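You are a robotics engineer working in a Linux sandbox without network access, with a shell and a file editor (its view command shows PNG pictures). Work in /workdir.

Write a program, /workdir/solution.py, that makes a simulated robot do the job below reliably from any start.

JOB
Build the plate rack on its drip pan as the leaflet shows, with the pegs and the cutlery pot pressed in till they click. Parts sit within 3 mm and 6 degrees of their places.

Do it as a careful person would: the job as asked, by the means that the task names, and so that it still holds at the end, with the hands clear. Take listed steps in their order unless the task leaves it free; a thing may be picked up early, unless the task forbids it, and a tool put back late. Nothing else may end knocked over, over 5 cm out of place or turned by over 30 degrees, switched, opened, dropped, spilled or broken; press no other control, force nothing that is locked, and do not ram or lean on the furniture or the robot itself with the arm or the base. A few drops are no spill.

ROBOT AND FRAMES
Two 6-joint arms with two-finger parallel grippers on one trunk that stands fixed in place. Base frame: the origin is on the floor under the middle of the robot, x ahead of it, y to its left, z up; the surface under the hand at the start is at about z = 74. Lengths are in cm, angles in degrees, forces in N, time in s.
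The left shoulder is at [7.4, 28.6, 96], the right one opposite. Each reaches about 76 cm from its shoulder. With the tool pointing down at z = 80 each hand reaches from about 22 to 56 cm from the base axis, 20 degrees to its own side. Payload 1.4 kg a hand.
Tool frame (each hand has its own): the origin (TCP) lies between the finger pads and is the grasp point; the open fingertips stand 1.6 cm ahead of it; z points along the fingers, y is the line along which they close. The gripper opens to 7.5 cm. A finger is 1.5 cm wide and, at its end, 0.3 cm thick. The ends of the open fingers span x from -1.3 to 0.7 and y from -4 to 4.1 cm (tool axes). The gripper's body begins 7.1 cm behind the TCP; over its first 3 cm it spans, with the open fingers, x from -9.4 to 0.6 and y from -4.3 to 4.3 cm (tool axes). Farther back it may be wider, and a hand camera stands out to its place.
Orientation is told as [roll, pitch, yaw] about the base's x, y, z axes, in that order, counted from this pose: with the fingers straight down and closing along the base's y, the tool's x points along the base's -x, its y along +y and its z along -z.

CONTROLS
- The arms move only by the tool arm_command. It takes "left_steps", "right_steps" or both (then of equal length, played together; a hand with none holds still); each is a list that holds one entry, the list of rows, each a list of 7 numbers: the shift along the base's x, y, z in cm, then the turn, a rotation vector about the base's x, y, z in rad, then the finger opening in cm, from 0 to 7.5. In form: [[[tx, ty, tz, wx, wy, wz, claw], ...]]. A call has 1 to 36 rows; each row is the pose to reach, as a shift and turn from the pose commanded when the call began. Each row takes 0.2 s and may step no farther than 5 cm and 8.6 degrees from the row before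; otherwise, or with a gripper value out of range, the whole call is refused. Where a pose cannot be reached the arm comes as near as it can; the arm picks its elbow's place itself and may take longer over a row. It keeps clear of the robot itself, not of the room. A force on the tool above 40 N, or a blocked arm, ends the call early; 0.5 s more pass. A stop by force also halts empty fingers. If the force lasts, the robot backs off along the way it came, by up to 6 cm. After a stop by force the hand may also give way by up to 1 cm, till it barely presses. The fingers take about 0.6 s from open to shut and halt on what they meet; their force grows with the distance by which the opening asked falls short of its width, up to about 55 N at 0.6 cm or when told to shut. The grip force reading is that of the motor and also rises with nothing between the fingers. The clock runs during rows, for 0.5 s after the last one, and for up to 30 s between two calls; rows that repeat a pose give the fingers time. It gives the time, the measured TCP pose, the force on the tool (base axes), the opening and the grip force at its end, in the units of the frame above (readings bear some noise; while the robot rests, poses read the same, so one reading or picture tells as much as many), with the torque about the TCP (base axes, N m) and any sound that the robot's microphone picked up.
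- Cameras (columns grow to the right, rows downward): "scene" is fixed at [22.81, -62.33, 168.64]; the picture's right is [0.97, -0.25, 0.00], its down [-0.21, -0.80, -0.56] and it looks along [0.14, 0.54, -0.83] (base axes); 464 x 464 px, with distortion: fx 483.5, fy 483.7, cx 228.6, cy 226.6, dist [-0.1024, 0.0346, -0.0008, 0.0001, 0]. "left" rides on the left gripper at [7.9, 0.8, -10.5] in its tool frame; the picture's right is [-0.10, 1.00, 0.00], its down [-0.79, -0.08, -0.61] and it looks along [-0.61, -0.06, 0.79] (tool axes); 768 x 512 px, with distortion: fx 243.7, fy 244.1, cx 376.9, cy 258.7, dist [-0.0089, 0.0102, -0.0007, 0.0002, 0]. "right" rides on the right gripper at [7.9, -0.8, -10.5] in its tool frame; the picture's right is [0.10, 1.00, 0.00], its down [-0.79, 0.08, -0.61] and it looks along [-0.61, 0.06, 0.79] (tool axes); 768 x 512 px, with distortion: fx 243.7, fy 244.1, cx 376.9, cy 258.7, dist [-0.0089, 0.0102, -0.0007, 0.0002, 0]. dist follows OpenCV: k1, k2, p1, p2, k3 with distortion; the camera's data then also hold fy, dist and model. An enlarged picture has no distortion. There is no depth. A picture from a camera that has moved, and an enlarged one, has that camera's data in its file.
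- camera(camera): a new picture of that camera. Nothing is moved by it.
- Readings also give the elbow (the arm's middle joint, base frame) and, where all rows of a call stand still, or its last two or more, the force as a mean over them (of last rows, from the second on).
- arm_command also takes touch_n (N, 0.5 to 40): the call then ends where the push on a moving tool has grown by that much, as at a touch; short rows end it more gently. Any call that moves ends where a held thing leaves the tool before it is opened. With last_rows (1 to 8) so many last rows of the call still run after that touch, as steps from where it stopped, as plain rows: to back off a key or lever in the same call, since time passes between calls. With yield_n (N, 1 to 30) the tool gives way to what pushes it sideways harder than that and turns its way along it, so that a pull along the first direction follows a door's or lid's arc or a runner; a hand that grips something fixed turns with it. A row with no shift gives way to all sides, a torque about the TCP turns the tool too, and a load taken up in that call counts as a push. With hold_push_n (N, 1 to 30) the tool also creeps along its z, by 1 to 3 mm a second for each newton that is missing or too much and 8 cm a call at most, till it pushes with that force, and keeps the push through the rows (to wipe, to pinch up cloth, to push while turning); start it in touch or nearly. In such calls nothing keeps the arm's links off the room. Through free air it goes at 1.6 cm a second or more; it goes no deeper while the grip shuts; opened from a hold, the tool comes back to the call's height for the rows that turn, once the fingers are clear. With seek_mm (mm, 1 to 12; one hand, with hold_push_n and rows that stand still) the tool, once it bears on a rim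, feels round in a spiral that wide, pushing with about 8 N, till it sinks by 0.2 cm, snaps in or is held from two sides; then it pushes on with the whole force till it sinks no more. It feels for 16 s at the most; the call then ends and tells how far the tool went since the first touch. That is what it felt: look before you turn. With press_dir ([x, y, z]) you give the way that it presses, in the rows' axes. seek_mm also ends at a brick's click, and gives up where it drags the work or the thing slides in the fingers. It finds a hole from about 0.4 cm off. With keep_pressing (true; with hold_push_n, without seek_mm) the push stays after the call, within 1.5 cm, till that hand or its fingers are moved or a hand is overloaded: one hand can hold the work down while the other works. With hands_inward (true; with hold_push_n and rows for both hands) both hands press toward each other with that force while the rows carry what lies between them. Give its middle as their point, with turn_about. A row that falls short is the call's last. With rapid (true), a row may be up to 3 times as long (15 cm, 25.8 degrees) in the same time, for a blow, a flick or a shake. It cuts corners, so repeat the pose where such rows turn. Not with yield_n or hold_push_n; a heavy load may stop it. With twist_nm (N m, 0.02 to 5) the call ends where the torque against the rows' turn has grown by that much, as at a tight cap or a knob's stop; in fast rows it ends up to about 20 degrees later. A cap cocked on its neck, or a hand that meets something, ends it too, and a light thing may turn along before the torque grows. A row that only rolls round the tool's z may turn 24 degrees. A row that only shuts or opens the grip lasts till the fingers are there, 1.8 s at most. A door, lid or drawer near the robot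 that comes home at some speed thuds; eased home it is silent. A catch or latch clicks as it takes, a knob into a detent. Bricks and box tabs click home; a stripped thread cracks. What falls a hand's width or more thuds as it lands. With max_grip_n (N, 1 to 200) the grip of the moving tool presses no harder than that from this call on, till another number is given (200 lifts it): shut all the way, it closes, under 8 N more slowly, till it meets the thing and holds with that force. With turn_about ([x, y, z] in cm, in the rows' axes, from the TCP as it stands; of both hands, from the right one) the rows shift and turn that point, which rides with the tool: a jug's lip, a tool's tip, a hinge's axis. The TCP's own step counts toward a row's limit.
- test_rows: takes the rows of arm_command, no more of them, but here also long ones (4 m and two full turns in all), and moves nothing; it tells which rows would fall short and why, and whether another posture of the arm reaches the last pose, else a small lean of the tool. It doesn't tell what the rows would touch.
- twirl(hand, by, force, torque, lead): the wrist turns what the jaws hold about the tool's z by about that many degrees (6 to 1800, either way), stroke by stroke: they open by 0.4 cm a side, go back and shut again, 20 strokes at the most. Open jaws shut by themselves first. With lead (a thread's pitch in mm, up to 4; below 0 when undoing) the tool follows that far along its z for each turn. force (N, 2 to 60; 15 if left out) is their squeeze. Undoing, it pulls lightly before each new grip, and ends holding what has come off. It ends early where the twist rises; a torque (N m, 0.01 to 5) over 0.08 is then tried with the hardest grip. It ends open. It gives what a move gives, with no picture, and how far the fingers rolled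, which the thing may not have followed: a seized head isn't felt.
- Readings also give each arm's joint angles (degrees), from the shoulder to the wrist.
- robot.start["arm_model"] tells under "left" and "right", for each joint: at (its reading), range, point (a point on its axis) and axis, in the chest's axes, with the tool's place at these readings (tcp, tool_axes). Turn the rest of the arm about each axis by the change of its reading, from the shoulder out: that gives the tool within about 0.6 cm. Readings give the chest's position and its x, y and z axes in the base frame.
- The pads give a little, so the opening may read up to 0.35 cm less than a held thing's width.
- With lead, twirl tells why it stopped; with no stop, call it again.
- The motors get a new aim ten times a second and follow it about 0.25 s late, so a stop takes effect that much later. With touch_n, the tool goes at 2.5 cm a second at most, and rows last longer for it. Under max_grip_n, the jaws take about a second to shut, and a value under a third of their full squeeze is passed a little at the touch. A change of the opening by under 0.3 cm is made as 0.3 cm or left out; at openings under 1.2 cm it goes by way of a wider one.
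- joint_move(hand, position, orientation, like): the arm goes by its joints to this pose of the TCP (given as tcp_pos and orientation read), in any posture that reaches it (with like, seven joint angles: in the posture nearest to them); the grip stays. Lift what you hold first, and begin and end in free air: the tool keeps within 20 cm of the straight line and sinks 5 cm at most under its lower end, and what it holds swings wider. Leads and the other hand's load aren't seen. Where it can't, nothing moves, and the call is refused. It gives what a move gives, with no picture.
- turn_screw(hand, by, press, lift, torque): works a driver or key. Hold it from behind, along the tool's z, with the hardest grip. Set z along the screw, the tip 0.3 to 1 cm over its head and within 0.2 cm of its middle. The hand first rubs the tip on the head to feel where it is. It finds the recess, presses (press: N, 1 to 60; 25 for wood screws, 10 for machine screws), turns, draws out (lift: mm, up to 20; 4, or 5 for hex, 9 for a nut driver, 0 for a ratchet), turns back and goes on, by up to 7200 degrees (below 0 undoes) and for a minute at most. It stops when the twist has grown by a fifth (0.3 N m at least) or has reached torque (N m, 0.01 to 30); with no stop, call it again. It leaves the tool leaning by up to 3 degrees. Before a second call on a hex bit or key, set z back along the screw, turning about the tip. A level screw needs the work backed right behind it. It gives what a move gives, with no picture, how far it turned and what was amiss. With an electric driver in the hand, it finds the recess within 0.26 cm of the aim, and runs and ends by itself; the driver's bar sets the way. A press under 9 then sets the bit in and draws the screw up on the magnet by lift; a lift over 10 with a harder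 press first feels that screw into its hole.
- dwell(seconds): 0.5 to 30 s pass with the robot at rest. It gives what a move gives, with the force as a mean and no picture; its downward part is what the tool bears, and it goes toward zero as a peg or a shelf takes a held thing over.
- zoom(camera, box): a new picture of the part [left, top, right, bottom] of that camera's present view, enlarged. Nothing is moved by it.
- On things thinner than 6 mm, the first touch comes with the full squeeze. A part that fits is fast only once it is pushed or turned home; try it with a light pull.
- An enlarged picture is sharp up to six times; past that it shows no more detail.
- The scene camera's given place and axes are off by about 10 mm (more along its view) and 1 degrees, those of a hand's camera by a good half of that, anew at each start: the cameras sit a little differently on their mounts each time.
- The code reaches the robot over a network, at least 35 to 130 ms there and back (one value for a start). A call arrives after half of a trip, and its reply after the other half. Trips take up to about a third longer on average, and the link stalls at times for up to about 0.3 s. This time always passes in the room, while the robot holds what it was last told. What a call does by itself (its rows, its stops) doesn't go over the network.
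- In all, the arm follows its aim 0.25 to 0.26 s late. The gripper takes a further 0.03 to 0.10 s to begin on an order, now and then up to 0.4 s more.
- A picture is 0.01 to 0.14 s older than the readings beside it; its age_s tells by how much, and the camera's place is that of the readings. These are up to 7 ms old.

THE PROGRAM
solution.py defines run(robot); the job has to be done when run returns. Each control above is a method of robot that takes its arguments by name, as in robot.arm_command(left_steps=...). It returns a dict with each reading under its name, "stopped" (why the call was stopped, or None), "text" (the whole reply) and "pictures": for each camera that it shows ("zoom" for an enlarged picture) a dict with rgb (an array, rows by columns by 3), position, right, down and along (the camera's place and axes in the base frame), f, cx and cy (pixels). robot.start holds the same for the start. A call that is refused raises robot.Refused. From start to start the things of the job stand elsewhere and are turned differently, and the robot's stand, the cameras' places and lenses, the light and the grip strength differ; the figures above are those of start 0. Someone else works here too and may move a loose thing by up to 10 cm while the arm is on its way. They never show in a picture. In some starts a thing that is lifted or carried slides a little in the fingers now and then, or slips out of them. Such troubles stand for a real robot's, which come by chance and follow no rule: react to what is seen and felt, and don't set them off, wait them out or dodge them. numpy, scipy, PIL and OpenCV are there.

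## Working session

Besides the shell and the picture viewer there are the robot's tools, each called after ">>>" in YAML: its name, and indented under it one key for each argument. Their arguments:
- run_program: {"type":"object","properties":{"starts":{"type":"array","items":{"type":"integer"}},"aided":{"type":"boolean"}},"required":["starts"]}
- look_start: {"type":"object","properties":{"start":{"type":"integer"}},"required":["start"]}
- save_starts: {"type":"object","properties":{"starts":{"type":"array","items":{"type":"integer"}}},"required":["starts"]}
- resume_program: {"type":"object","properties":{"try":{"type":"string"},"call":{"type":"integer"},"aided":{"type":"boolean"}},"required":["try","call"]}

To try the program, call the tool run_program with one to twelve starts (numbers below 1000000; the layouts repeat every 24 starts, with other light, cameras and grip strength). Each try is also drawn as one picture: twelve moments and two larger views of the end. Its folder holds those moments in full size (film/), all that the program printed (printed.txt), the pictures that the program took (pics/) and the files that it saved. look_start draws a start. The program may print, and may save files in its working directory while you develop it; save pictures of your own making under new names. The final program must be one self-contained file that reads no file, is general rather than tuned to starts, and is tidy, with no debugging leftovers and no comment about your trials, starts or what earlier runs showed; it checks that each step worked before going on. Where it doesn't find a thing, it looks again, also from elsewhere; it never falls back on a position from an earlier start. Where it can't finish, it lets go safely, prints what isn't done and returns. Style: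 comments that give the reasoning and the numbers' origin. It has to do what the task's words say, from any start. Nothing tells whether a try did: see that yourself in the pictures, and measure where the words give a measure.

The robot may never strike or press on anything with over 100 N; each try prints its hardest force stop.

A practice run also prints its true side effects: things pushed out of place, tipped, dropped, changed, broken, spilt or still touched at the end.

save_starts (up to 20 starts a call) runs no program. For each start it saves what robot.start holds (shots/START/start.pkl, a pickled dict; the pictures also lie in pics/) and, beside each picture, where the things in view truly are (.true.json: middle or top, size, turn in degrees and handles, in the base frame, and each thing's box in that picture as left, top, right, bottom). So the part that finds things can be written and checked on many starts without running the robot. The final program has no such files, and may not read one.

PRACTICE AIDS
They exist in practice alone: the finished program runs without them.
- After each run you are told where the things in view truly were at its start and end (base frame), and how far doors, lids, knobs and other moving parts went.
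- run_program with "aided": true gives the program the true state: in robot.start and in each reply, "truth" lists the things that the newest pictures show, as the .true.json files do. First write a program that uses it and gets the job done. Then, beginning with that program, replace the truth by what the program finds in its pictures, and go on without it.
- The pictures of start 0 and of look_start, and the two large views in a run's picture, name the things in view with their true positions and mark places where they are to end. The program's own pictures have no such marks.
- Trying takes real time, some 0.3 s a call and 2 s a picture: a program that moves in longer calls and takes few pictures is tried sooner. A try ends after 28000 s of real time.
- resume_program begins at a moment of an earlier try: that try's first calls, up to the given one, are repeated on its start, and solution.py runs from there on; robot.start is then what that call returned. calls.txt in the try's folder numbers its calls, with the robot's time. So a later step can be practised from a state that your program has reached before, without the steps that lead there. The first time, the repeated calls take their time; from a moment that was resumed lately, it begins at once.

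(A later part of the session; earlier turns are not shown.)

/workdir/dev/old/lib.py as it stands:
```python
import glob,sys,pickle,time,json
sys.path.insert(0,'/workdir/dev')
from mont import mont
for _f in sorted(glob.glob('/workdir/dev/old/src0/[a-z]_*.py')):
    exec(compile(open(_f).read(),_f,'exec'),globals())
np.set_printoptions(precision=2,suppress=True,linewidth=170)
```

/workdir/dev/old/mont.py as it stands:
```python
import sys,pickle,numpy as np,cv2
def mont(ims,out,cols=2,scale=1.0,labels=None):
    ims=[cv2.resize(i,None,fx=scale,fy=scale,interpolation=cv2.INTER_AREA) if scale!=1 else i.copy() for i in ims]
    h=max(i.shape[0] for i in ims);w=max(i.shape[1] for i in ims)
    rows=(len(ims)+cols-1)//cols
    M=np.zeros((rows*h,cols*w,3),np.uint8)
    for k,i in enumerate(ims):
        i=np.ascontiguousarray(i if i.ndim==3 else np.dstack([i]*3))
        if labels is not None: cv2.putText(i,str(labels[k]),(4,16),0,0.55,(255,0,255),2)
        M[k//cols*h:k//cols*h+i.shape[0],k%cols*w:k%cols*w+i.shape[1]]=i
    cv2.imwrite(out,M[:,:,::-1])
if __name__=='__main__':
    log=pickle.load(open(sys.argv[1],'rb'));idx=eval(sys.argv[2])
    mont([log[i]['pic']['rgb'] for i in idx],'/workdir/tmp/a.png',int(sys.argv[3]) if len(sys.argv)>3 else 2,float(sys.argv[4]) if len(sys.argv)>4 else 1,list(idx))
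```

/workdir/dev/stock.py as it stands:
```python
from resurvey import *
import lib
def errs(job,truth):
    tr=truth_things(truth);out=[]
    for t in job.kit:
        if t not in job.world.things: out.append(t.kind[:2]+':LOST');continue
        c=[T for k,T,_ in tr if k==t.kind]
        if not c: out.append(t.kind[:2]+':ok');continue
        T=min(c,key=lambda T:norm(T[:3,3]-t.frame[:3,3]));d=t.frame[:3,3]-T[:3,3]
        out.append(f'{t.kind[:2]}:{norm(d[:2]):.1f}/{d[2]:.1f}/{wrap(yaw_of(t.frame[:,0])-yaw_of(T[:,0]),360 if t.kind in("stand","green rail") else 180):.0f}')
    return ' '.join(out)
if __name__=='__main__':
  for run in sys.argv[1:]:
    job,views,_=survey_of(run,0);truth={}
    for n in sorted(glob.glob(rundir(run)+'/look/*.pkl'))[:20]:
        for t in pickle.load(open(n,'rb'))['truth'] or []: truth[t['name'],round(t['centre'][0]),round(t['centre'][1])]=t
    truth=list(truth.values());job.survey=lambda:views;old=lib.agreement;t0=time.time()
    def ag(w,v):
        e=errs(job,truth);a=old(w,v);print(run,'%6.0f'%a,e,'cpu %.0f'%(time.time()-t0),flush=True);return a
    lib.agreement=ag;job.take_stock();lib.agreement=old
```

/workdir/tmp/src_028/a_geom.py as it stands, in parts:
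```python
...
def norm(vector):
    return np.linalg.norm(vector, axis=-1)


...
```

View /workdir/tmp/l1.png

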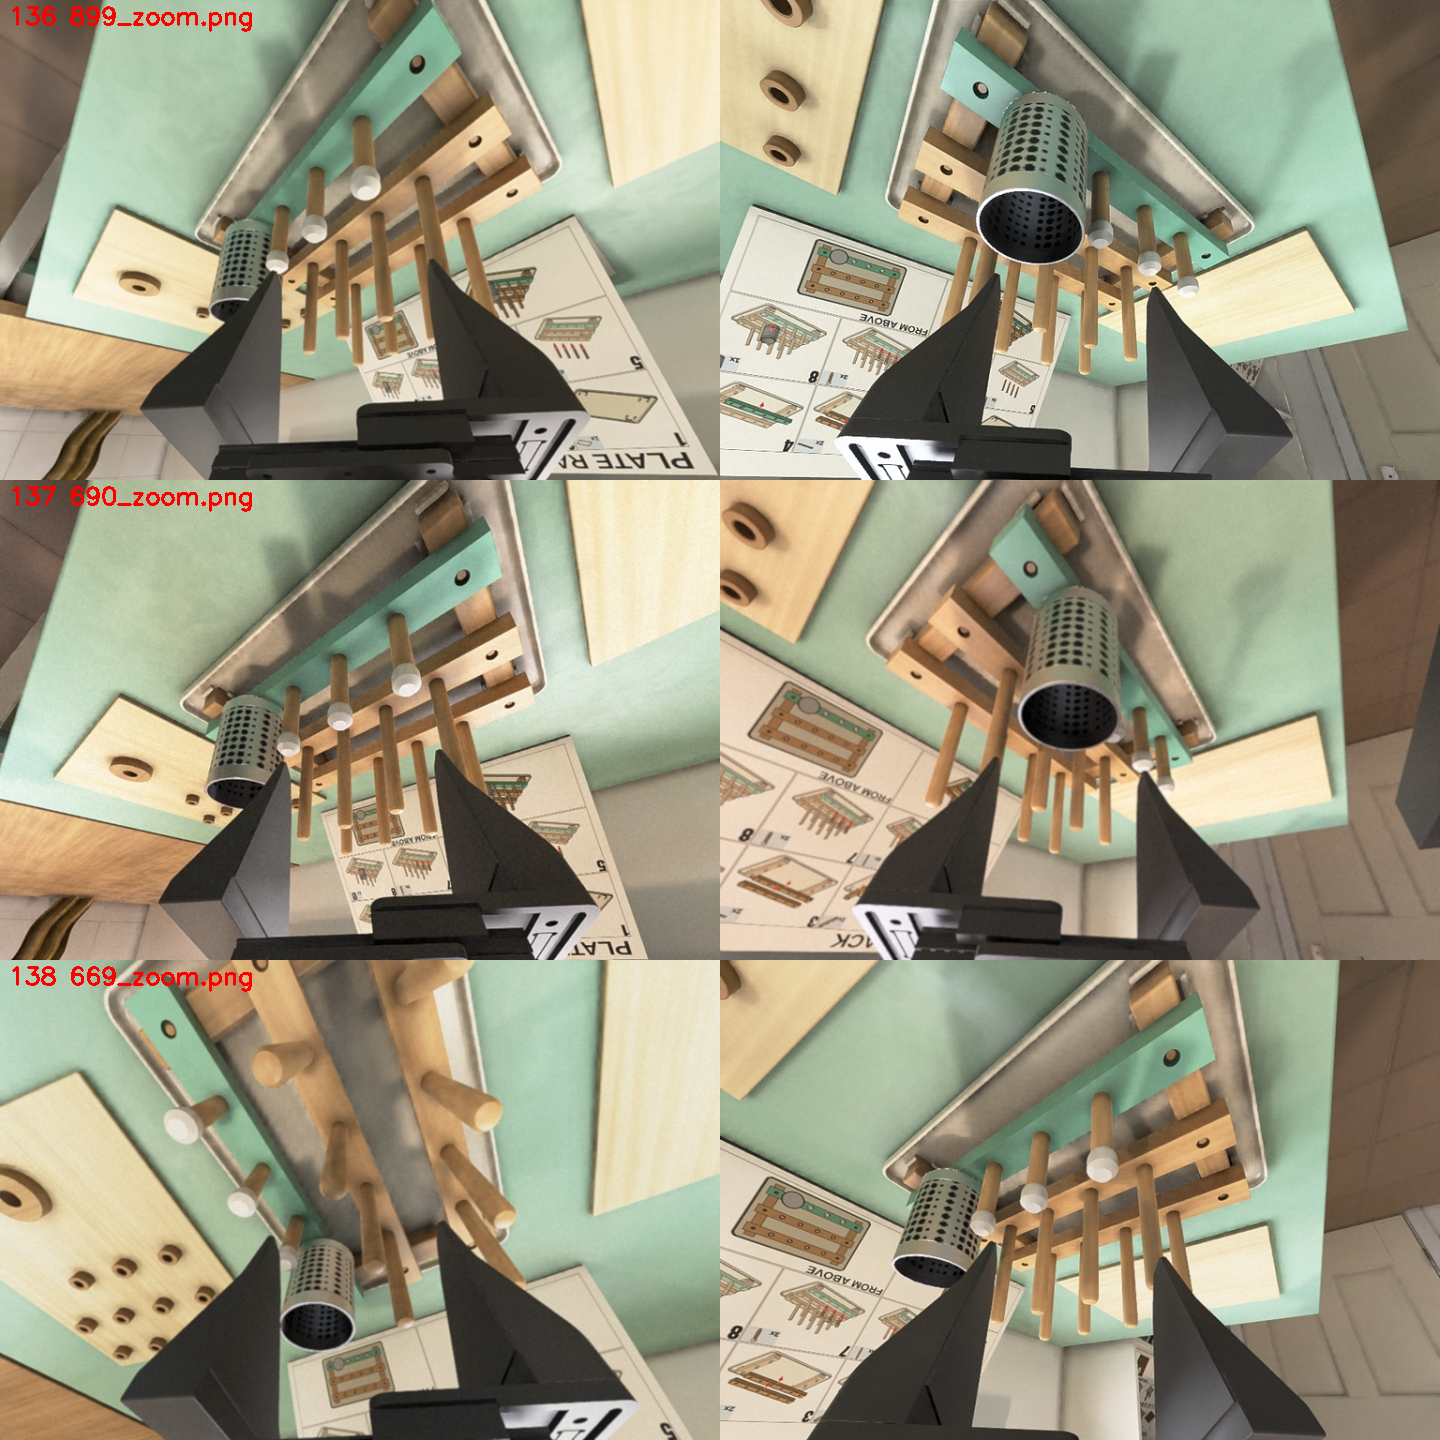

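View /workdir/tmp/l2.png

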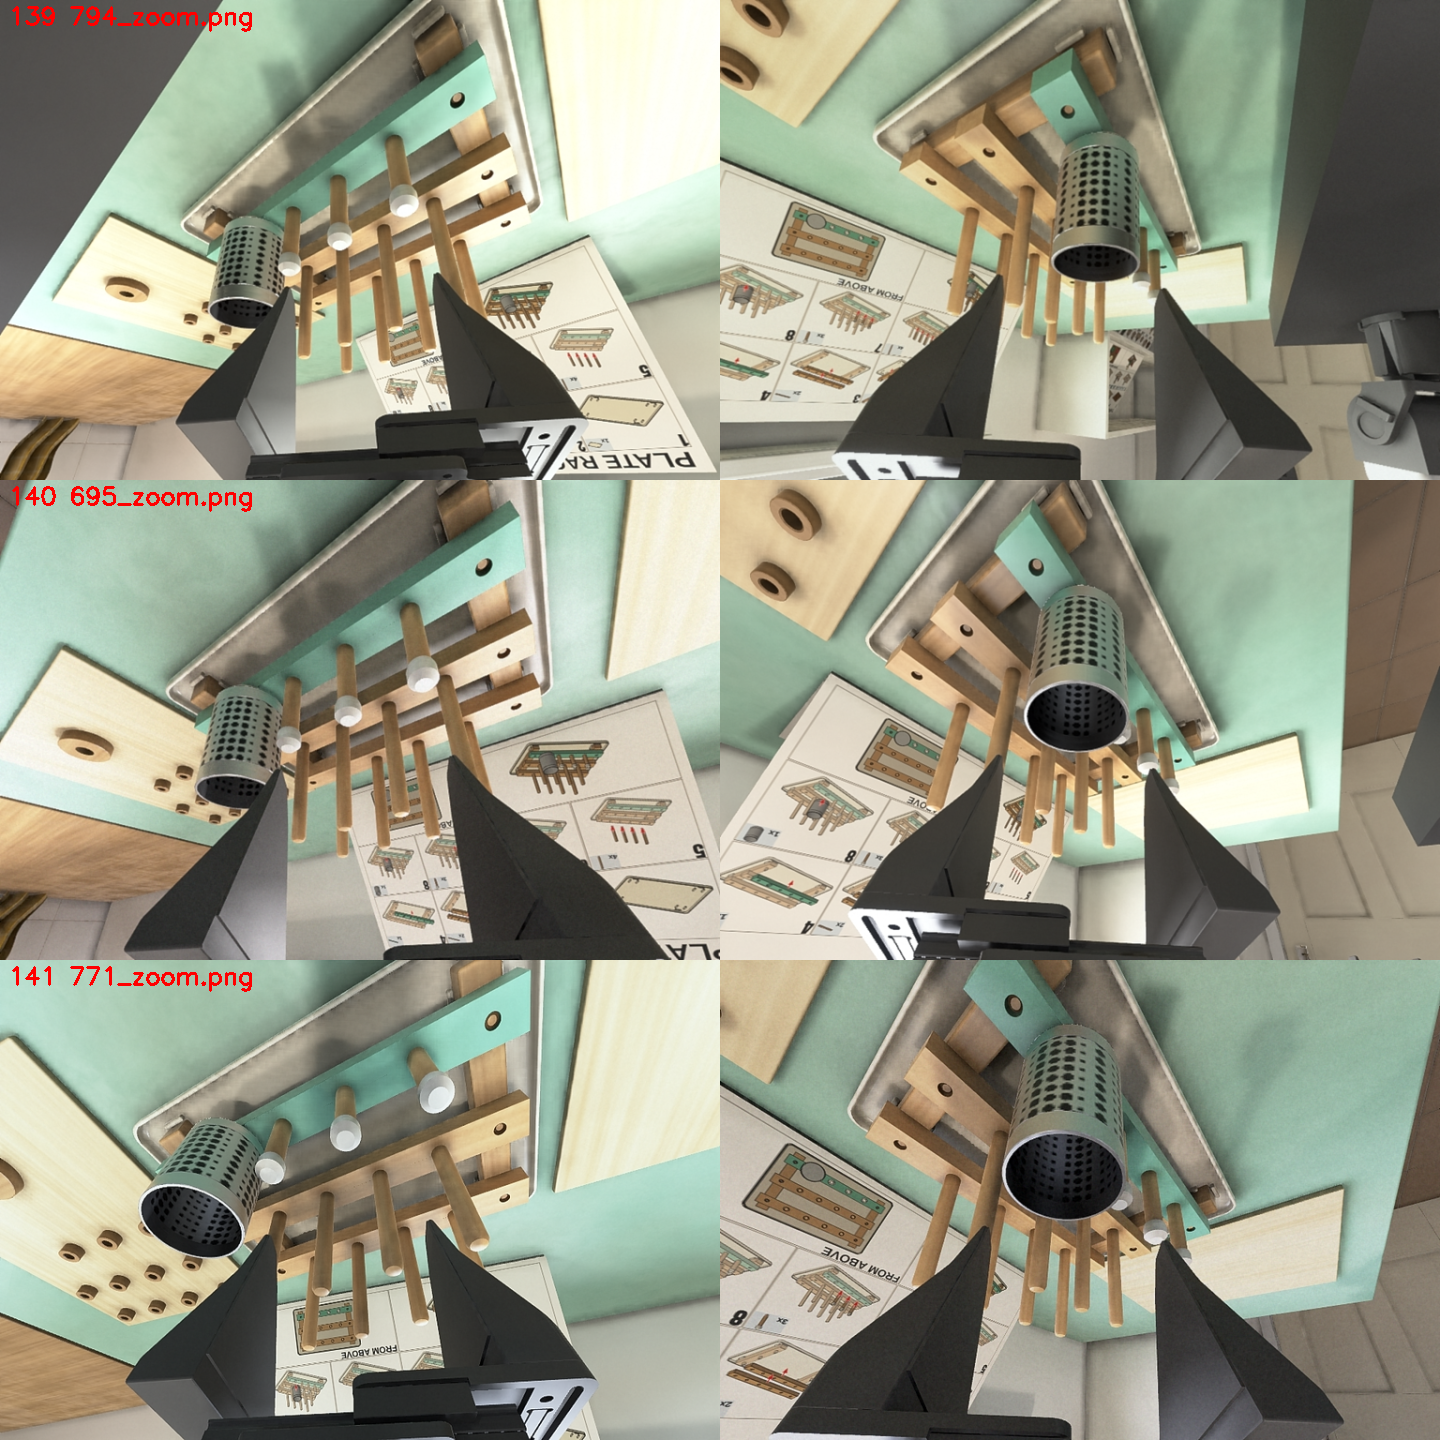

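View /workdir/tmp/l3.png

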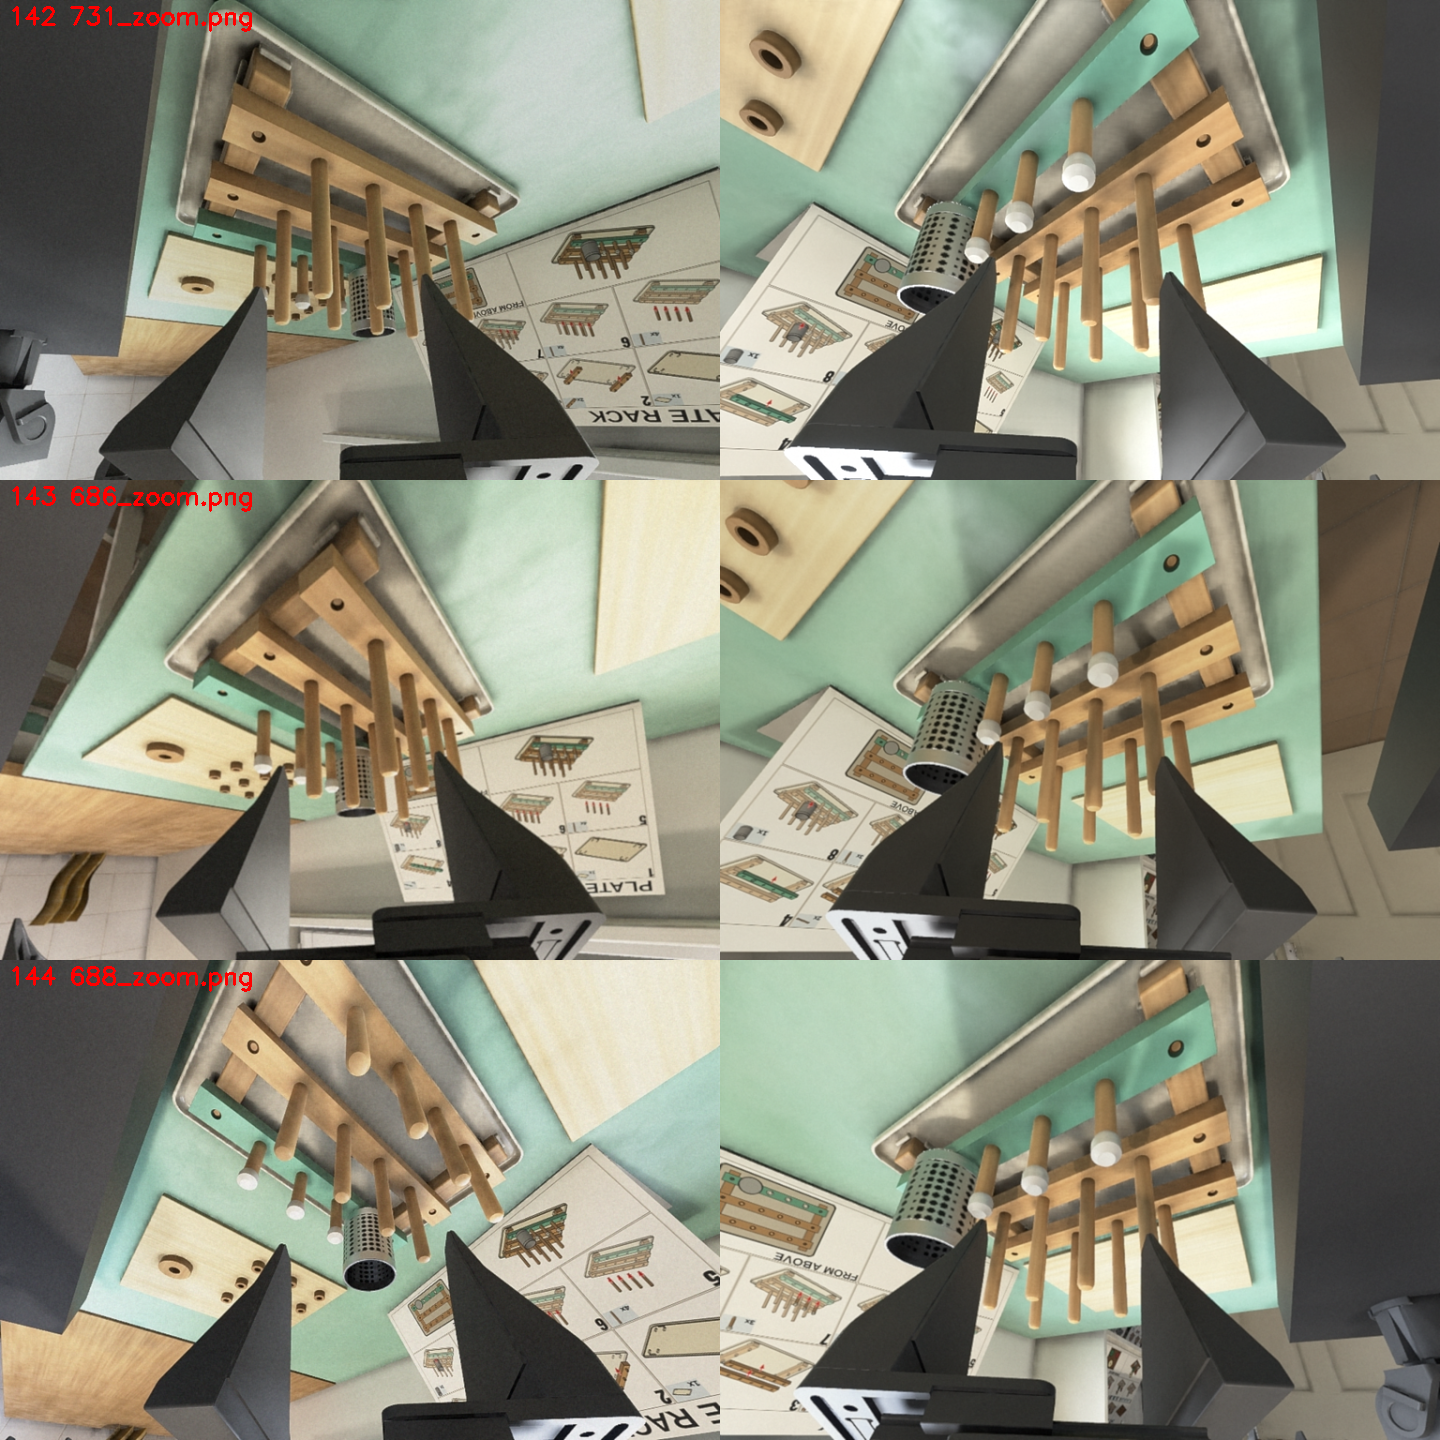

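View /workdir/tmp/l4.png

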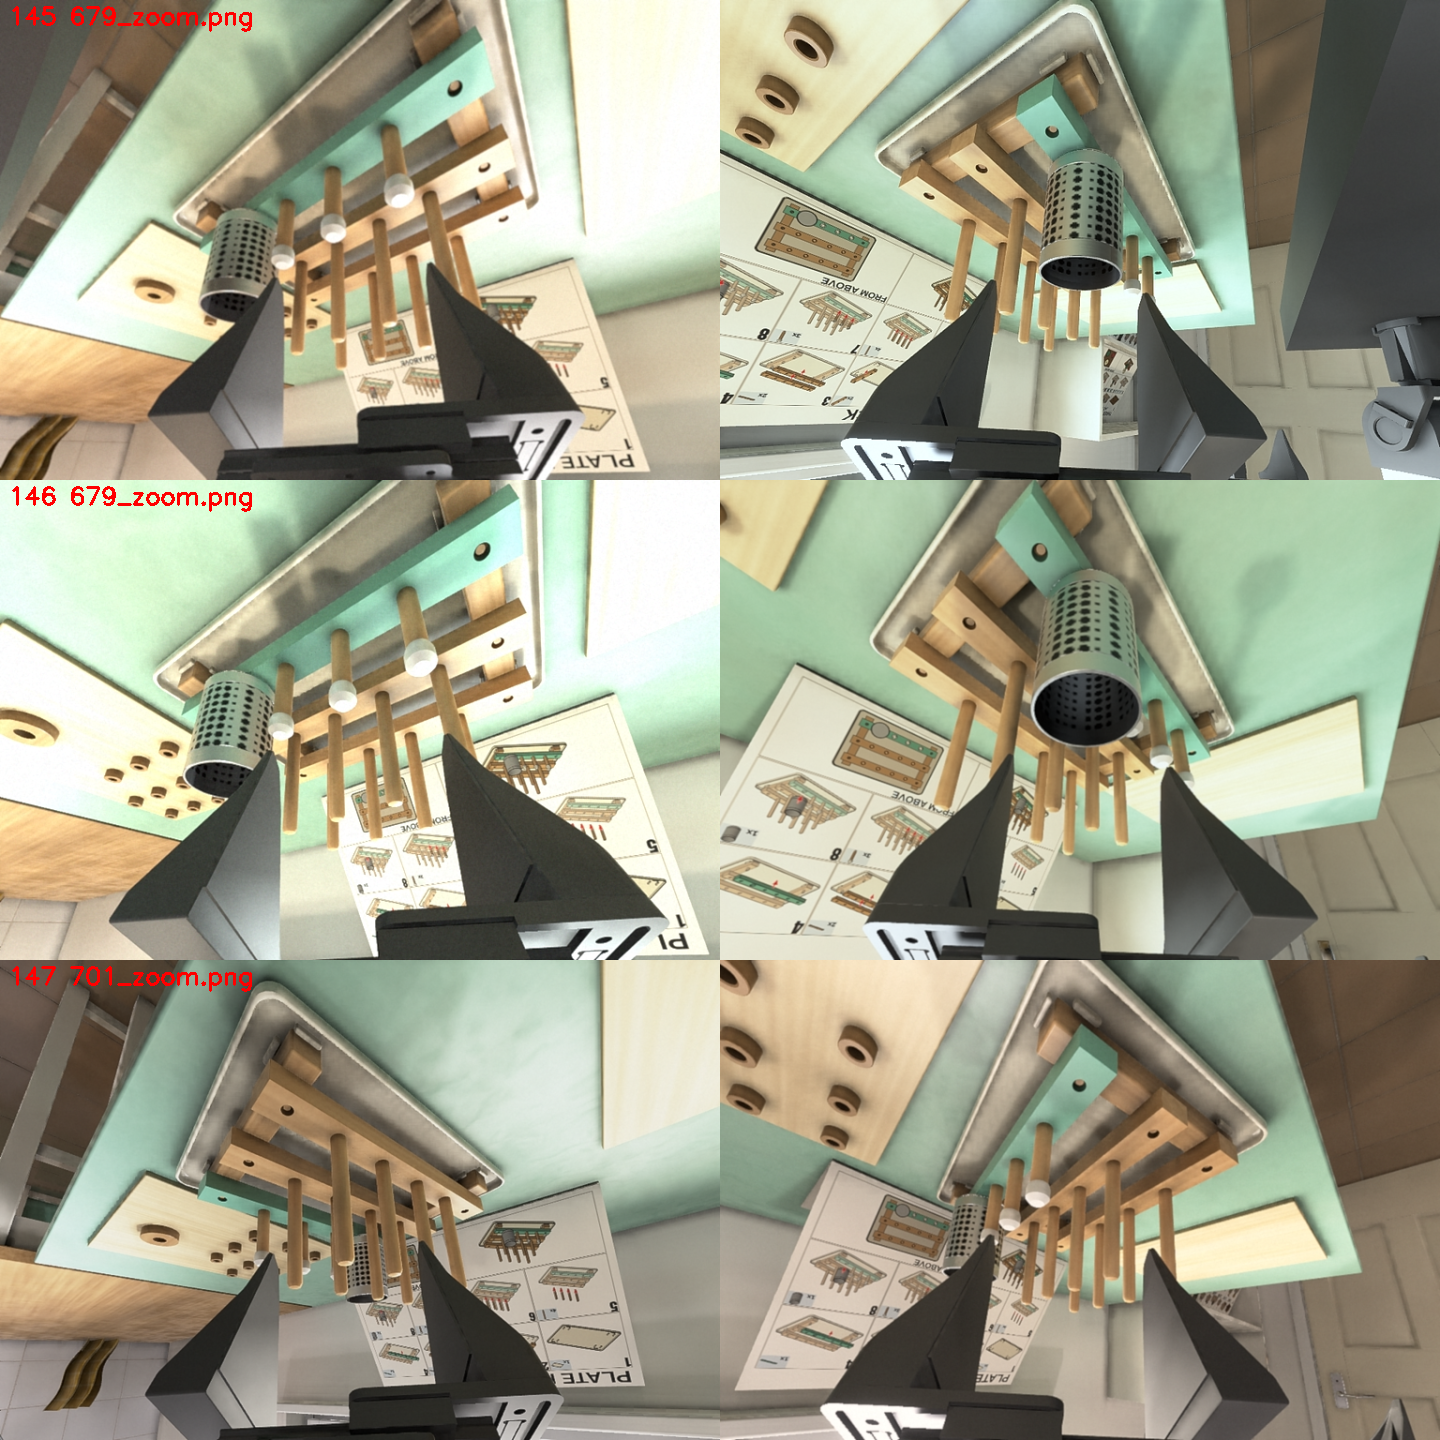

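```bash
cd /workdir && cat > tmp/meas.py <<'E'
import numpy as np
D={
136:("45.7,0.5,-85","44.6,12.4 46.7,-11.5","52.4,1.0 45.7,0.5 38.9,-0.1","52.2,3.4 45.9,-2.0 45.5,3.0 46.4,-7.0 53.1,-6.5 45.1,7.9 52.6,-1.5 51.8,8.4 39.1,-2.6 38.7,2.4"),
137:("41.8,6.1,-93","41.3,-5.8 42.4,18.2","48.6,5.9 41.9,6.2 35.0,6.5","41.5,-1.3 42.2,13.7 49.0,13.4 41.7,3.7 42.0,8.7 48.7,8.4 48.5,3.4 48.3,-1.6 35.4,14.0 34.9,4.0"),
138:("45.2,15.7,0","33.3,15.8 57.3,15.7","45.3,22.5 45.3,15.7 45.3,9.0","52.8,15.6 47.8,15.7 37.8,22.6 42.8,22.5 52.8,22.5 47.8,22.5 42.8,15.7 37.8,15.8 47.8,9.0 42.8,9.0"),
139:("34.6,12.4,-91","34.8,24.4 34.6,0.4","41.5,12.4 34.7,12.5 27.9,12.5","34.8,20.0 34.6,5.0 34.7,10.0 41.5,14.9 41.6,19.9 34.7,15.0 41.4,4.9 41.5,9.9 28.0,20.0 27.9,10.0"),
140:("42.2,9.8,-91","42.5,21.8 42.0,-2.2","49.1,9.7 42.3,9.8 35.5,9.9","49.1,12.2 42.3,12.3 42.4,17.3 49.1,7.2 49.2,17.2 42.1,2.3 42.2,7.3 49.0,2.2 35.6,17.4 35.5,7.4"),
141:("49.5,16.4,-89","49.3,28.3 49.7,4.3","56.3,16.4 49.5,16.3 42.7,16.1","56.3,13.9 49.6,8.8 49.5,18.8 56.4,8.9 56.2,23.9 56.3,18.9 49.3,23.8 49.5,13.8 42.6,23.6 42.6,18.6"),
142:("34.2,-1.6,-176","22.2,-2.3 46.2,-0.8","33.8,5.3 34.2,-1.5 34.6,-8.3","26.3,4.8 36.7,-1.4 31.7,-1.7 26.7,-2.0 41.2,5.7 36.2,5.4 31.3,5.1 41.6,-1.1 32.1,-8.5 27.1,-8.7"),
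143:("39.1,8.5,0","27.2,8.6 51.2,8.6","39.2,15.4 39.1,8.6 39.2,1.8","36.6,8.6 31.6,8.6 46.6,8.6 36.7,15.4 46.7,15.4 41.6,8.6 41.7,15.4 31.7,15.4 31.7,1.8 41.7,1.8"),
144:("32.4,5.2,178","44.5,5.0 20.5,5.5","32.7,12.1 32.5,5.3 32.3,-1.6","34.9,5.2 35.2,12.0 30.0,5.3 25.0,5.4 40.2,11.9 30.2,12.1 25.2,12.2 39.9,5.1 24.8,-1.4 29.8,-1.5"),
145:("36.7,11.6,-90","36.7,23.7 36.7,-0.3","43.5,11.7 36.7,11.6 30.0,11.6","36.7,19.1 36.7,14.1 36.7,4.1 43.5,14.2 43.5,19.1 36.7,9.1 43.5,4.2 43.5,9.2 30.0,9.1 30.0,19.1"),
146:("45.2,10.7,-90","45.3,22.6 45.1,-1.4","51.9,10.6 45.1,10.6 38.4,10.7","45.2,18.1 51.9,8.1 52.0,13.1 51.9,3.1 52.0,18.1 45.2,13.1 45.1,8.1 45.1,3.1 38.4,18.2 38.4,13.2"),
147:("44.7,2.4,-170","56.7,4.4 33.0,0.4","43.6,9.1 44.9,2.5 46.1,-4.2","37.5,1.2 42.4,2.0 51.0,10.4 52.2,3.7 36.2,7.9 47.3,2.9 46.1,9.5 41.2,8.7 38.7,-5.5 43.6,-4.7"),
}
P=[[(x,0) for x in(-12,12)],[(0,y) for y in(-6.8,0,6.8)],[(x,y) for x in(-7.5,-2.5,2.5,7.5) for y in(-6.8,0,6.8)]]
for s,(pan,*parts) in D.items():
    x,y,a=map(float,pan.split(','));a=np.radians(a);R=np.array([[np.cos(a),-np.sin(a)],[np.sin(a),np.cos(a)]])
    o=[]
    for t,pl in zip(parts,P):
        p=(np.array([list(map(float,w.split(','))) for w in t.split()])-[x,y])@R
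        o.append(np.linalg.norm(p[:,None]-np.array(pl),axis=-1).min(1).max())
    print(s,np.round(o,2))
E
python tmp/meas.py; for s in 139 142 144; do echo == $s; awk '{d=$2-p; if(d>4.5) print $1, $2, $4, "gap", d; p=$2}' runs/029_start$s/calls.txt | head -12; done; sed -n 1,200p dev/hooks.py
```

```text
136 [0.08 0.12 0.19]
137 [0.15 0.16 0.18]
138 [0.14 0.14 0.14]
139 [0.21 0.16 0.19]
140 [0.09 0.1  0.15]
141 [0.1  0.18 0.19]
142 [0.14 0.14 0.23]
143 [0.14 0.14 0.14]
144 [0.24 0.14 0.18]
145 [0.1 0.1 0.1]
146 [0.14 0.14 0.14]
147 [0.2  0.24 0.23]
== 139
42 82.3 arm_command gap 32.4
99 159.1 arm_command gap 10.6
132 209.5 arm_command gap 9.6
211 297.7 arm_command gap 4.6
231 320.0 arm_command gap 5
239 331.5 arm_command gap 5.1
255 356.2 arm_command gap 9.7
265 372.4 arm_command gap 6.5
285 399.6 arm_command gap 9.4
294 415.3 arm_command gap 5.9
296 420.0 arm_command gap 4.6
322 453.1 arm_command gap 10.1
== 142
42 82.1 arm_command gap 31.6
97 158.2 arm_command gap 7.2
182 260.8 arm_command gap 5
190 272.6 arm_command gap 5.6
207 301.4 arm_command gap 12.4
217 318.3 arm_command gap 4.6
241 347.8 arm_command gap 9.1
252 366.3 arm_command gap 4.9
285 403.6 arm_command gap 10.8
294 418.2 arm_command gap 4.9
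296 423.8 arm_command gap 5.5
316 449.3 arm_command gap 7.9
== 144
42 84.2 arm_command gap 32.6
96 160.1 arm_command gap 9.9
162 243.8 arm_command gap 5.6
170 255.6 arm_command gap 5.8
172 261.2 arm_command gap 5.5
180 275.1 arm_command gap 5.8
198 304.7 arm_command gap 9.8
239 353.1 arm_command gap 8.8
248 368.2 arm_command gap 5.4
250 373.0 arm_command gap 4.7
276 404.3 arm_command gap 8.7
284 417.4 arm_command gap 4.6


# ======================================================================= development hooks
import os, re, copy, traceback, pickle, time, io
np.set_printoptions(precision=2, suppress=True, linewidth=170)
LOG = open('log.txt', 'w'); CALLS = []
def say(*a): print(*a, file=LOG, flush=True)
def deg(s): return s * [1, 1, 1, 57.3, 57.3, 57.3]
class Tap:
    def __init__(s, r, n=0): s.r = r; s.start = r.start; s.Refused = r.Refused; s.n = n; s.truth = r.start.get('truth'); s.t = 0; s.dropping = False; s.drops = 0; s.dice = np.random.default_rng(int(r.start['pictures']['left']['rgb'].sum()))
    def __getattr__(s, name):
        def call(**k):
            rows = next(iter(k.values()))[0] if name == 'arm_command' else []
            if s.dropping and len(rows) > 7 and rows[0][6] == 0:
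                key = next(iter(k)); at = int(s.dice.integers(1, min(len(rows) - 3, 9))); s.dropping = False; s.drops += 1
                s.r.arm_command(**{key: [[r[:6] + [0.0 if i < at else s.drop_width] for i, r in enumerate(rows[:at + 3])]]}); s.n += 1
                out = s.r.arm_command(**{key: [[[0.0] * 7]]}); s.n += 1; out['stopped'] = f'forced drop in row {at}'; say(f'  [{s.n}] FORCED DROP row {at}')
                return out
            out = getattr(s.r, name)(**k); s.n += 1; s.truth = out.get('truth') or s.truth; s.t = out.get('t', s.t)
            CALLS.append((name, k, {a: b for a, b in out.items() if a != 'pictures'}))
            for p in (out.get('pictures') or {}).values(): s.pic = p
            snd = [l for l in out['text'].split('\n') if re.search('sound|heard|click|thud|short|slid|slip|reach', l)]
            if out.get('stopped') or snd: say(f'  [{s.n}] STOP/SOUND', out.get('stopped'), snd)
            return out
        return call
class Pk(pickle.Pickler):
    def persistent_id(s, o):
        if isinstance(o, Tap): return ('tap',)
        if isinstance(o, View): return ('view',)
        if isinstance(o, type) and globals().get(o.__name__) is o and o.__module__ == Thing.__module__: return ('class', o.__name__)
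        if isinstance(o, Shape):
            for k, v in SHAPES.items():
                if v is o: return ('shape', k)
def dumps(o):
    f = io.BytesIO(); Pk(f, 2).dump(o); return f.getvalue()
def loads(b, robot=None):
    class U(pickle.Unpickler):
        def persistent_load(s, p): return {'tap': lambda: robot, 'view': lambda: None, 'class': lambda: globals()[p[1]], 'shape': lambda: SHAPES[p[1]]}[p[0]]()
    return U(io.BytesIO(b)).load()
def draw(world, view, things=None):
    im = view.rgb.copy()
    for t in things or world.things:
        rows = world.outline(view, t)(t.pose)
        for p in view.project(apply(t.pose, rows[:, :3])): cv2.circle(im, tuple(int(x) for x in np.round(p * 4)), 3, (255, 0, 0) if t.holder else (0, 0, 255), -1, cv2.LINE_AA, 2)
    return im
def brief(x):
    if isinstance(x, Arm): return x.side
    if isinstance(x, Thing): return x.kind
    if isinstance(x, Place): return x.name
    if isinstance(x, np.ndarray) and x.shape == (4, 4): return f'{x[:3, 3].round(1)}z{x[:3, 2].round(2)}'
    if isinstance(x, tuple): return '(' + ' '.join(map(brief, x)) + ')'
    if isinstance(x, (dict, list)): return '..'
    return str(x)
def install(tap):
    os.makedirs('look', exist_ok=True); os.makedirs('snap', exist_ok=True); look = Bench.look; see = World.see; line = []
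    def see2(self, thing, view, astray=None, riders=(), firm=False):
        ok = see(self, thing, view, astray, riders, firm); f = thing.last_fit
        if f: line.append(f'{"RK" if riders else thing.kind[:2]}{"*" if thing.holder else ""}{"+" if ok else "-"}{f.support*100:.0f}/{f.marks*100:.0f}:{norm(f.step[:3]):.2f}{"!" if f.surprise > GATE else ""}')
        return ok
    def look2(self, arm, *a, **k):
        del line[:]; pre = dumps(self); out = look(self, arm, *a, **k); n = tap.n
        say(f'  [{n}] look {arm.side[0]}', ' '.join(line))
        cv2.imwrite(f'look/{n:04d}.jpg', draw(self.world, self.view)[:, :, ::-1], [1, 88])
        pic = dict(tap.pic); pic['rgb'] = cv2.imencode('.jpg', pic['rgb'], [1, 96])[1]
        pickle.dump(dict(pre=pre, post=dumps(self), pic=pic, side=arm.side, truth=tap.truth, args=dumps((a, k))), open(f'look/{n:04d}.pkl', 'wb'))
        return out
    Bench.look = look2; World.see = see2
    def trace(cls, name, snap=False, after=None):
        old = getattr(cls, name)
        def new(self, *a, **k):
            name in ('line_up', 'lower', 'press', 'back_off', 'accept') or say(f'[{tap.n}] t{tap.t:.0f} {name}', *map(brief, a)); t0 = time.process_time()
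            if snap:
                open(f'snap/{tap.n:04d}_{name}.pkl', 'wb').write(dumps(self)); pickle.dump(CALLS, open('calls.pkl', 'wb'))
            out = old(self, *a, **k); dt = time.process_time() - t0
            if out is not None or after: say(f'   {name} ->', brief(out), after(self, *a) if after else '', f'cpu {dt:.0f}' if dt > 5 else '')
            return out
        setattr(cls, name, new)
    off = lambda self, place, thing, *a: str(self.offsets(place, thing).round(2).tolist()) + f' tilt {angle_between(thing.pose[:3, 2], UP):.1f} F {thing.holder.force if thing.holder else ""}'
    trace(Job, 'fetch', True); trace(Job, 'fit', True, off); trace(Job, 'choose'); trace(Job, 'secure_pot', True); trace(Job, 'overlook'); trace(Job, 'post_witness', False, lambda self, place, thing: brief(self.other(thing.holder).tool)); trace(Job, 'recover', True); trace(Job, 'inspect', True); trace(Bench, 'set_down', True); trace(Bench, 'lose'); trace(Bench, 'survey', True)
    trace(Bench, 'pick', False, lambda self, arm, thing, grasp: f'inhand {deg(gap(inv(thing.frame), grasp))} w {arm.width}')
    trace(Bench, 'pass_over', True, lambda self, thing, m, grasp: f'inhand {deg(gap(inv(thing.frame), grasp))} w {thing.holder.width}')
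    for name in 'line_up', 'lower', 'press', 'back_off', 'accept': trace(Job, name, False, off)
    push = Arm.push
    def push2(self, tool, force, through):
        push(self, tool, force, through); say(f'  [{tap.n}] push {force} miss {deg(gap(self.tool, tool))} F {self.force}')
    Arm.push = push2
    steer = Arm.steer
    def steer2(self, tool, free=True):
        m0 = gap(self.tool, tool)[:3]; steer(self, tool, free)
        if not self.load.any(): say(f'  [{tap.n}] steer{"" if free else "*"} {m0} -> {gap(self.tool, tool)[:3]} F {self.force} play {np.degrees(self.errors[6]):.2f}')
    Arm.steer = steer2
    swap = World.swap_if_better
    def swap2(self, thing, view, l):
        out = swap(self, thing, view, l)
        if out: say('  SWAPPED', thing.kind, brief(thing.frame))
        return out
    World.swap_if_better = swap2
    recover = Job.recover; tap.troubles = 0
    def recover2(self, *a, **k):
        tap.troubles += 1
        if tap.troubles > OPT.get('troubles', 99) or time.time() > T0 + 60 * OPT.get('minutes', 999): raise KeyboardInterrupt
        return recover(self, *a, **k)
    Job.recover = recover2
    fetch = Job.fetch
    def fetch2(self, place):
        if time.time() > T0 + 60 * OPT.get('minutes', 999): raise KeyboardInterrupt
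        return fetch(self, place)
    Job.fetch = fetch2
    pick = Bench.pick
    def pick2(self, arm, thing, grasp):
        tap.dropping = False; pick(self, arm, thing, grasp)
        odds = OPT.get('drop', 0) * (2 if thing.kind == 'pot' else 1) * (not thing.given_up)
        tap.dropping = tap.drops < OPT.get('drops', 3) and tap.dice.random() < odds / 100; tap.drop_width = min(7.5, arm.width + 2.5)
    Bench.pick = pick2
    places = leaflet_places
    globals()['leaflet_places'] = lambda *a: [p for p in places(*a) if not p.pressed or re.search(OPT.get('only', ''), p.name)]
    old_find = find
    def find2(world, thing, views, solids):
        t0 = time.process_time(); ok = old_find(world, thing, views, solids); say('  find', thing.kind, ok, brief(thing.frame), f'yaw {yaw_of(thing.frame[:, 0]):.0f}' if ok else '', f'cpu {time.process_time() - t0:.0f}'); return ok
    globals()['find'] = find2
real_run = run; T0 = time.time()
def run(robot):
    RESUME = OPT.get('resume'); tap = Tap(robot, int(os.path.basename(RESUME)[:4]) if RESUME else 0); install(tap)
    try:
        if RESUME:
            job = loads(open(RESUME, 'rb').read(), tap); Job.__new__ = lambda cls, *a: job if a else object.__new__(cls); Job.__init__ = lambda *a: None
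            if job.places: Job.plan = lambda self: None
        real_run(tap)
    except BaseException:
        say(traceback.format_exc()); print(traceback.format_exc()[-500:])
    pickle.dump(CALLS, open('calls.pkl', 'wb')); print('end', tap.n, 'calls', round(tap.t), 's', round((time.time() - T0) / 60), 'min')
```

>>> save_starts:
  starts: [136,139,142,144,147]

```text
shots/136: start.pkl, pics/000_scene.true.json, pics/000_right.true.json, pics/000_left.true.json
shots/139: start.pkl, pics/000_scene.true.json, pics/000_right.true.json, pics/000_left.true.json
shots/142: start.pkl, pics/000_scene.true.json, pics/000_right.true.json, pics/000_left.true.json
shots/144: start.pkl, pics/000_scene.true.json, pics/000_right.true.json, pics/000_left.true.json
shots/147: start.pkl, pics/000_scene.true.json, pics/000_right.true.json, pics/000_left.true.json
```

```bash
cd /workdir && ls runs/029_start139/pics | head -60 | tr '\n' ' '; cat runs/029_start139/pics/002_zoom.json; echo; sed -n 1,45p runs/029_start139/calls.txt | tr '\n' ';'; cat dev/refind.py; ls dev
```

```text
000_left.json 000_left.png 000_right.json 000_right.png 000_scene.json 000_scene.png 003_zoom.json 003_zoom.png 006_zoom.json 006_zoom.png 008_zoom.json 008_zoom.png 011_zoom.json 011_zoom.png 013_zoom.json 013_zoom.png 015_zoom.json 015_zoom.png 018_zoom.json 018_zoom.png 020_zoom.json 020_zoom.png 022_zoom.json 022_zoom.png 025_zoom.json 025_zoom.png 027_zoom.json 027_zoom.png 030_zoom.json 030_zoom.png 032_zoom.json 032_zoom.png 035_zoom.json 035_zoom.png 037_zoom.json 037_zoom.png 039_zoom.json 039_zoom.png 042_zoom.json 042_zoom.png 044_zoom.json 044_zoom.png 046_zoom.json 046_zoom.png 049_zoom.json 049_zoom.png 052_zoom.json 052_zoom.png 054_zoom.json 054_zoom.png 058_zoom.json 058_zoom.png 060_zoom.json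 060_zoom.png 062_zoom.json 062_zoom.png 065_zoom.json 065_zoom.png 067_zoom.json 067_zoom.png 
1 2.6 s arm_command;2 4.8 s arm_command;3 4.9 s zoom;4 6.8 s arm_command;5 6.8 s zoom;6 9.3 s arm_command;7 9.4 s zoom;8 11.8 s arm_command;9 11.9 s zoom;10 14.8 s arm_command;11 14.8 s zoom;12 16.5 s arm_command;13 16.6 s zoom;14 18.4 s arm_command;15 18.5 s zoom;16 20.7 s arm_command;17 20.8 s zoom;18 23.2 s arm_command;19 23.3 s zoom;20 25.4 s arm_command;21 25.5 s zoom;22 29.2 s arm_command;23 29.2 s zoom;24 31.1 s arm_command;25 31.2 s zoom;26 33.7 s arm_command;27 33.8 s zoom;28 36.3 s arm_command;29 36.4 s zoom;30 39.2 s arm_command;31 39.2 s zoom;32 40.9 s arm_command;33 40.9 s zoom;34 42.8 s arm_command;35 42.9 s zoom;36 45.1 s arm_command;37 45.2 s zoom;38 47.7 s arm_command;39 47.8 s zoom;40 49.8 s arm_command;41 49.9 s zoom;42 82.3 s arm_command;43 82.4 s zoom;44 84.5 s arm_command;45 84.6 s zoom;from stock import *
def show_candidates(line):
    old=lib.rating
    def rating(world,thing,vs,room):
        del line[:];f0=thing.frame.copy();r=old(world,thing,vs,room)
        if r>float(os.environ.get('MIN',.25)): print('    cand %.2f'%r,f0[:3,3],'%.0f'%yaw_of(f0[:,0]),'->',thing.frame[:3,3],'%.0f'%yaw_of(thing.frame[:,0]),'z',thing.frame[:3,2],' '.join(line[:9]))
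        del line[:];return r
    lib.rating=rating
if __name__=='__main__':
    first=int(sys.argv[2]);job,views,truth=survey_of(sys.argv[1],first);line=trace();kinds=sys.argv[3:]
    if first==0:
        for t in job.kit[:2]: job.seek(t,views)
        review(job.world,views)
    show_candidates(line)
    for t in job.lost():
        if kinds and t.kind not in kinds: continue
        t0=time.time();job.seek(t,views);print(t.kind,t in job.world.things,t.frame[:3,3] if t.frame is not None else None,'cpu %.0f'%(time.time()-t0))
    for t in truth or []: print('truth',t['name'],t['centre'],t['yaw'],t['tilt']) if 'peg' not in t['name'] or t['tilt']>8 else 0
    ims=[draw(job.world,v) for v in replay(views)];mont(ims[:int(os.environ.get('N',20))],'/workdir/tmp/a.png',4,.5,[v.n for v in views])
__pycache__
barerr.py
build.py
calls.py
collar.py
crop.py
dbg.py
exp_build1.py
exp_press1.py
exp_step.py
exp_survey.py
fourth.py
harness.py
hooks.py
layouts.py
lg
lib.py
mont.py
old
passes.py
pegerr.py
refind.py
relook.py
repan.py
resurvey.py
scan.py
second.py
stock.py
surv.py
t_find.py
third.py
whycat: runs/029_start139/pics/002_zoom.json: No such file or directory
```

```bash
cd /workdir && cat runs/029_start139/pics/003_zoom.json; echo; cat dev/lib.py; cat dev/stock.py; cat dev/mont.py
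```

```text
{"position": [20.33, 20.66, 108.64], "right": [0.6435, 0.7653, 0.0162], "down": [0.4903, -0.4284, 0.7591], "along": [0.5879, -0.4804, -0.6509], "f": 313.1, "cx": 375.7, "cy": 330.1, "age_s": 0.042}
import glob,sys,pickle,time,json,io,os
sys.path.insert(0,'/workdir/dev')
from mont import mont
for _f in sorted(glob.glob('/workdir/src/[a-z]_*.py')):
    exec(compile(open(_f).read(),_f,'exec'),globals())
np.set_printoptions(precision=2,suppress=True,linewidth=190)
def loads(b, robot=None):
    class U(pickle.Unpickler):
        def persistent_load(s, p): return {'tap': lambda: robot, 'view': lambda: None, 'class': lambda: globals()[p[1]], 'shape': lambda: SHAPES[p[1]]}[p[0]]()
    return U(io.BytesIO(b)).load()
def rundir(r): return sorted(glob.glob(f'/workdir/runs/*{r}'))[-1]
def shot(r,n):
    D=pickle.load(open(f'{rundir(r)}/look/{n:04d}.pkl','rb'));D['pic']['rgb']=cv2.imdecode(D['pic']['rgb'],1);return D
Shape.ceiling=np.inf;Arm.tried=();Thing.collar=None;Thing.searches=0;Thing.given_up=[]
from resurvey import *
import lib
def errs(job,truth):
    tr=truth_things(truth);out=[]
    for t in job.kit:
        if t not in job.world.things: out.append(t.kind[:2]+':LOST');continue
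        c=[T for k,T,_ in tr if k==t.kind]
        if not c: out.append(t.kind[:2]+':ok');continue
        T=min(c,key=lambda T:norm(T[:3,3]-t.frame[:3,3]));d=t.frame[:3,3]-T[:3,3]
        out.append(f'{t.kind[:2]}:{norm(d[:2]):.1f}/{d[2]:.1f}/{wrap(yaw_of(t.frame[:,0])-yaw_of(T[:,0]),360 if t.kind in("stand","green rail") else 180):.0f}')
    return ' '.join(out)
if __name__=='__main__':
  for run in sys.argv[1:]:
    job,views,_=survey_of(run,0);truth={}
    for n in sorted(glob.glob(rundir(run)+'/look/*.pkl'))[:20]:
        for t in pickle.load(open(n,'rb'))['truth'] or []: truth[t['name'],round(t['centre'][0]),round(t['centre'][1])]=t
    truth=list(truth.values());job.survey=lambda:views;old=lib.agreement;t0=time.time()
    def ag(w,v):
        e=errs(job,truth);a=old(w,v);print(run,'%6.0f'%a,e,'cpu %.0f'%(time.time()-t0),flush=True);return a
    lib.agreement=ag;job.take_stock();lib.agreement=old
import sys,pickle,numpy as np,cv2,glob
def mont(ims,out,cols=2,scale=1.0,labels=None):
    ims=[cv2.resize(i,None,fx=scale,fy=scale,interpolation=cv2.INTER_AREA) if scale!=1 else i.copy() for i in ims]
    h=max(i.shape[0] for i in ims);w=max(i.shape[1] for i in ims)
    rows=(len(ims)+cols-1)//cols
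    M=np.zeros((rows*h,cols*w,3),np.uint8)
    for k,i in enumerate(ims):
        i=np.ascontiguousarray(i if i.ndim==3 else np.dstack([i]*3))
        if labels is not None: cv2.putText(i,str(labels[k]),(4,16),0,0.55,(255,0,255),2)
        M[k//cols*h:k//cols*h+i.shape[0],k%cols*w:k%cols*w+i.shape[1]]=i
    cv2.imwrite(out,M[:,:,::-1])
if __name__=='__main__':
    # mont.py cols scale run:n,n,n run:n ...
    ims=[];lab=[]
    for a in sys.argv[3:]:
        r,ns=a.split(':');d=glob.glob(f'/workdir/runs/*{r}')[-1]
        for n in ns.split(','): ims.append(cv2.imread(f'{d}/look/{int(n):04d}.jpg')[:,:,::-1]);lab.append(f'{r}:{n}')
    mont(ims,'/workdir/tmp/a.png',int(sys.argv[1]),float(sys.argv[2]),lab)
```

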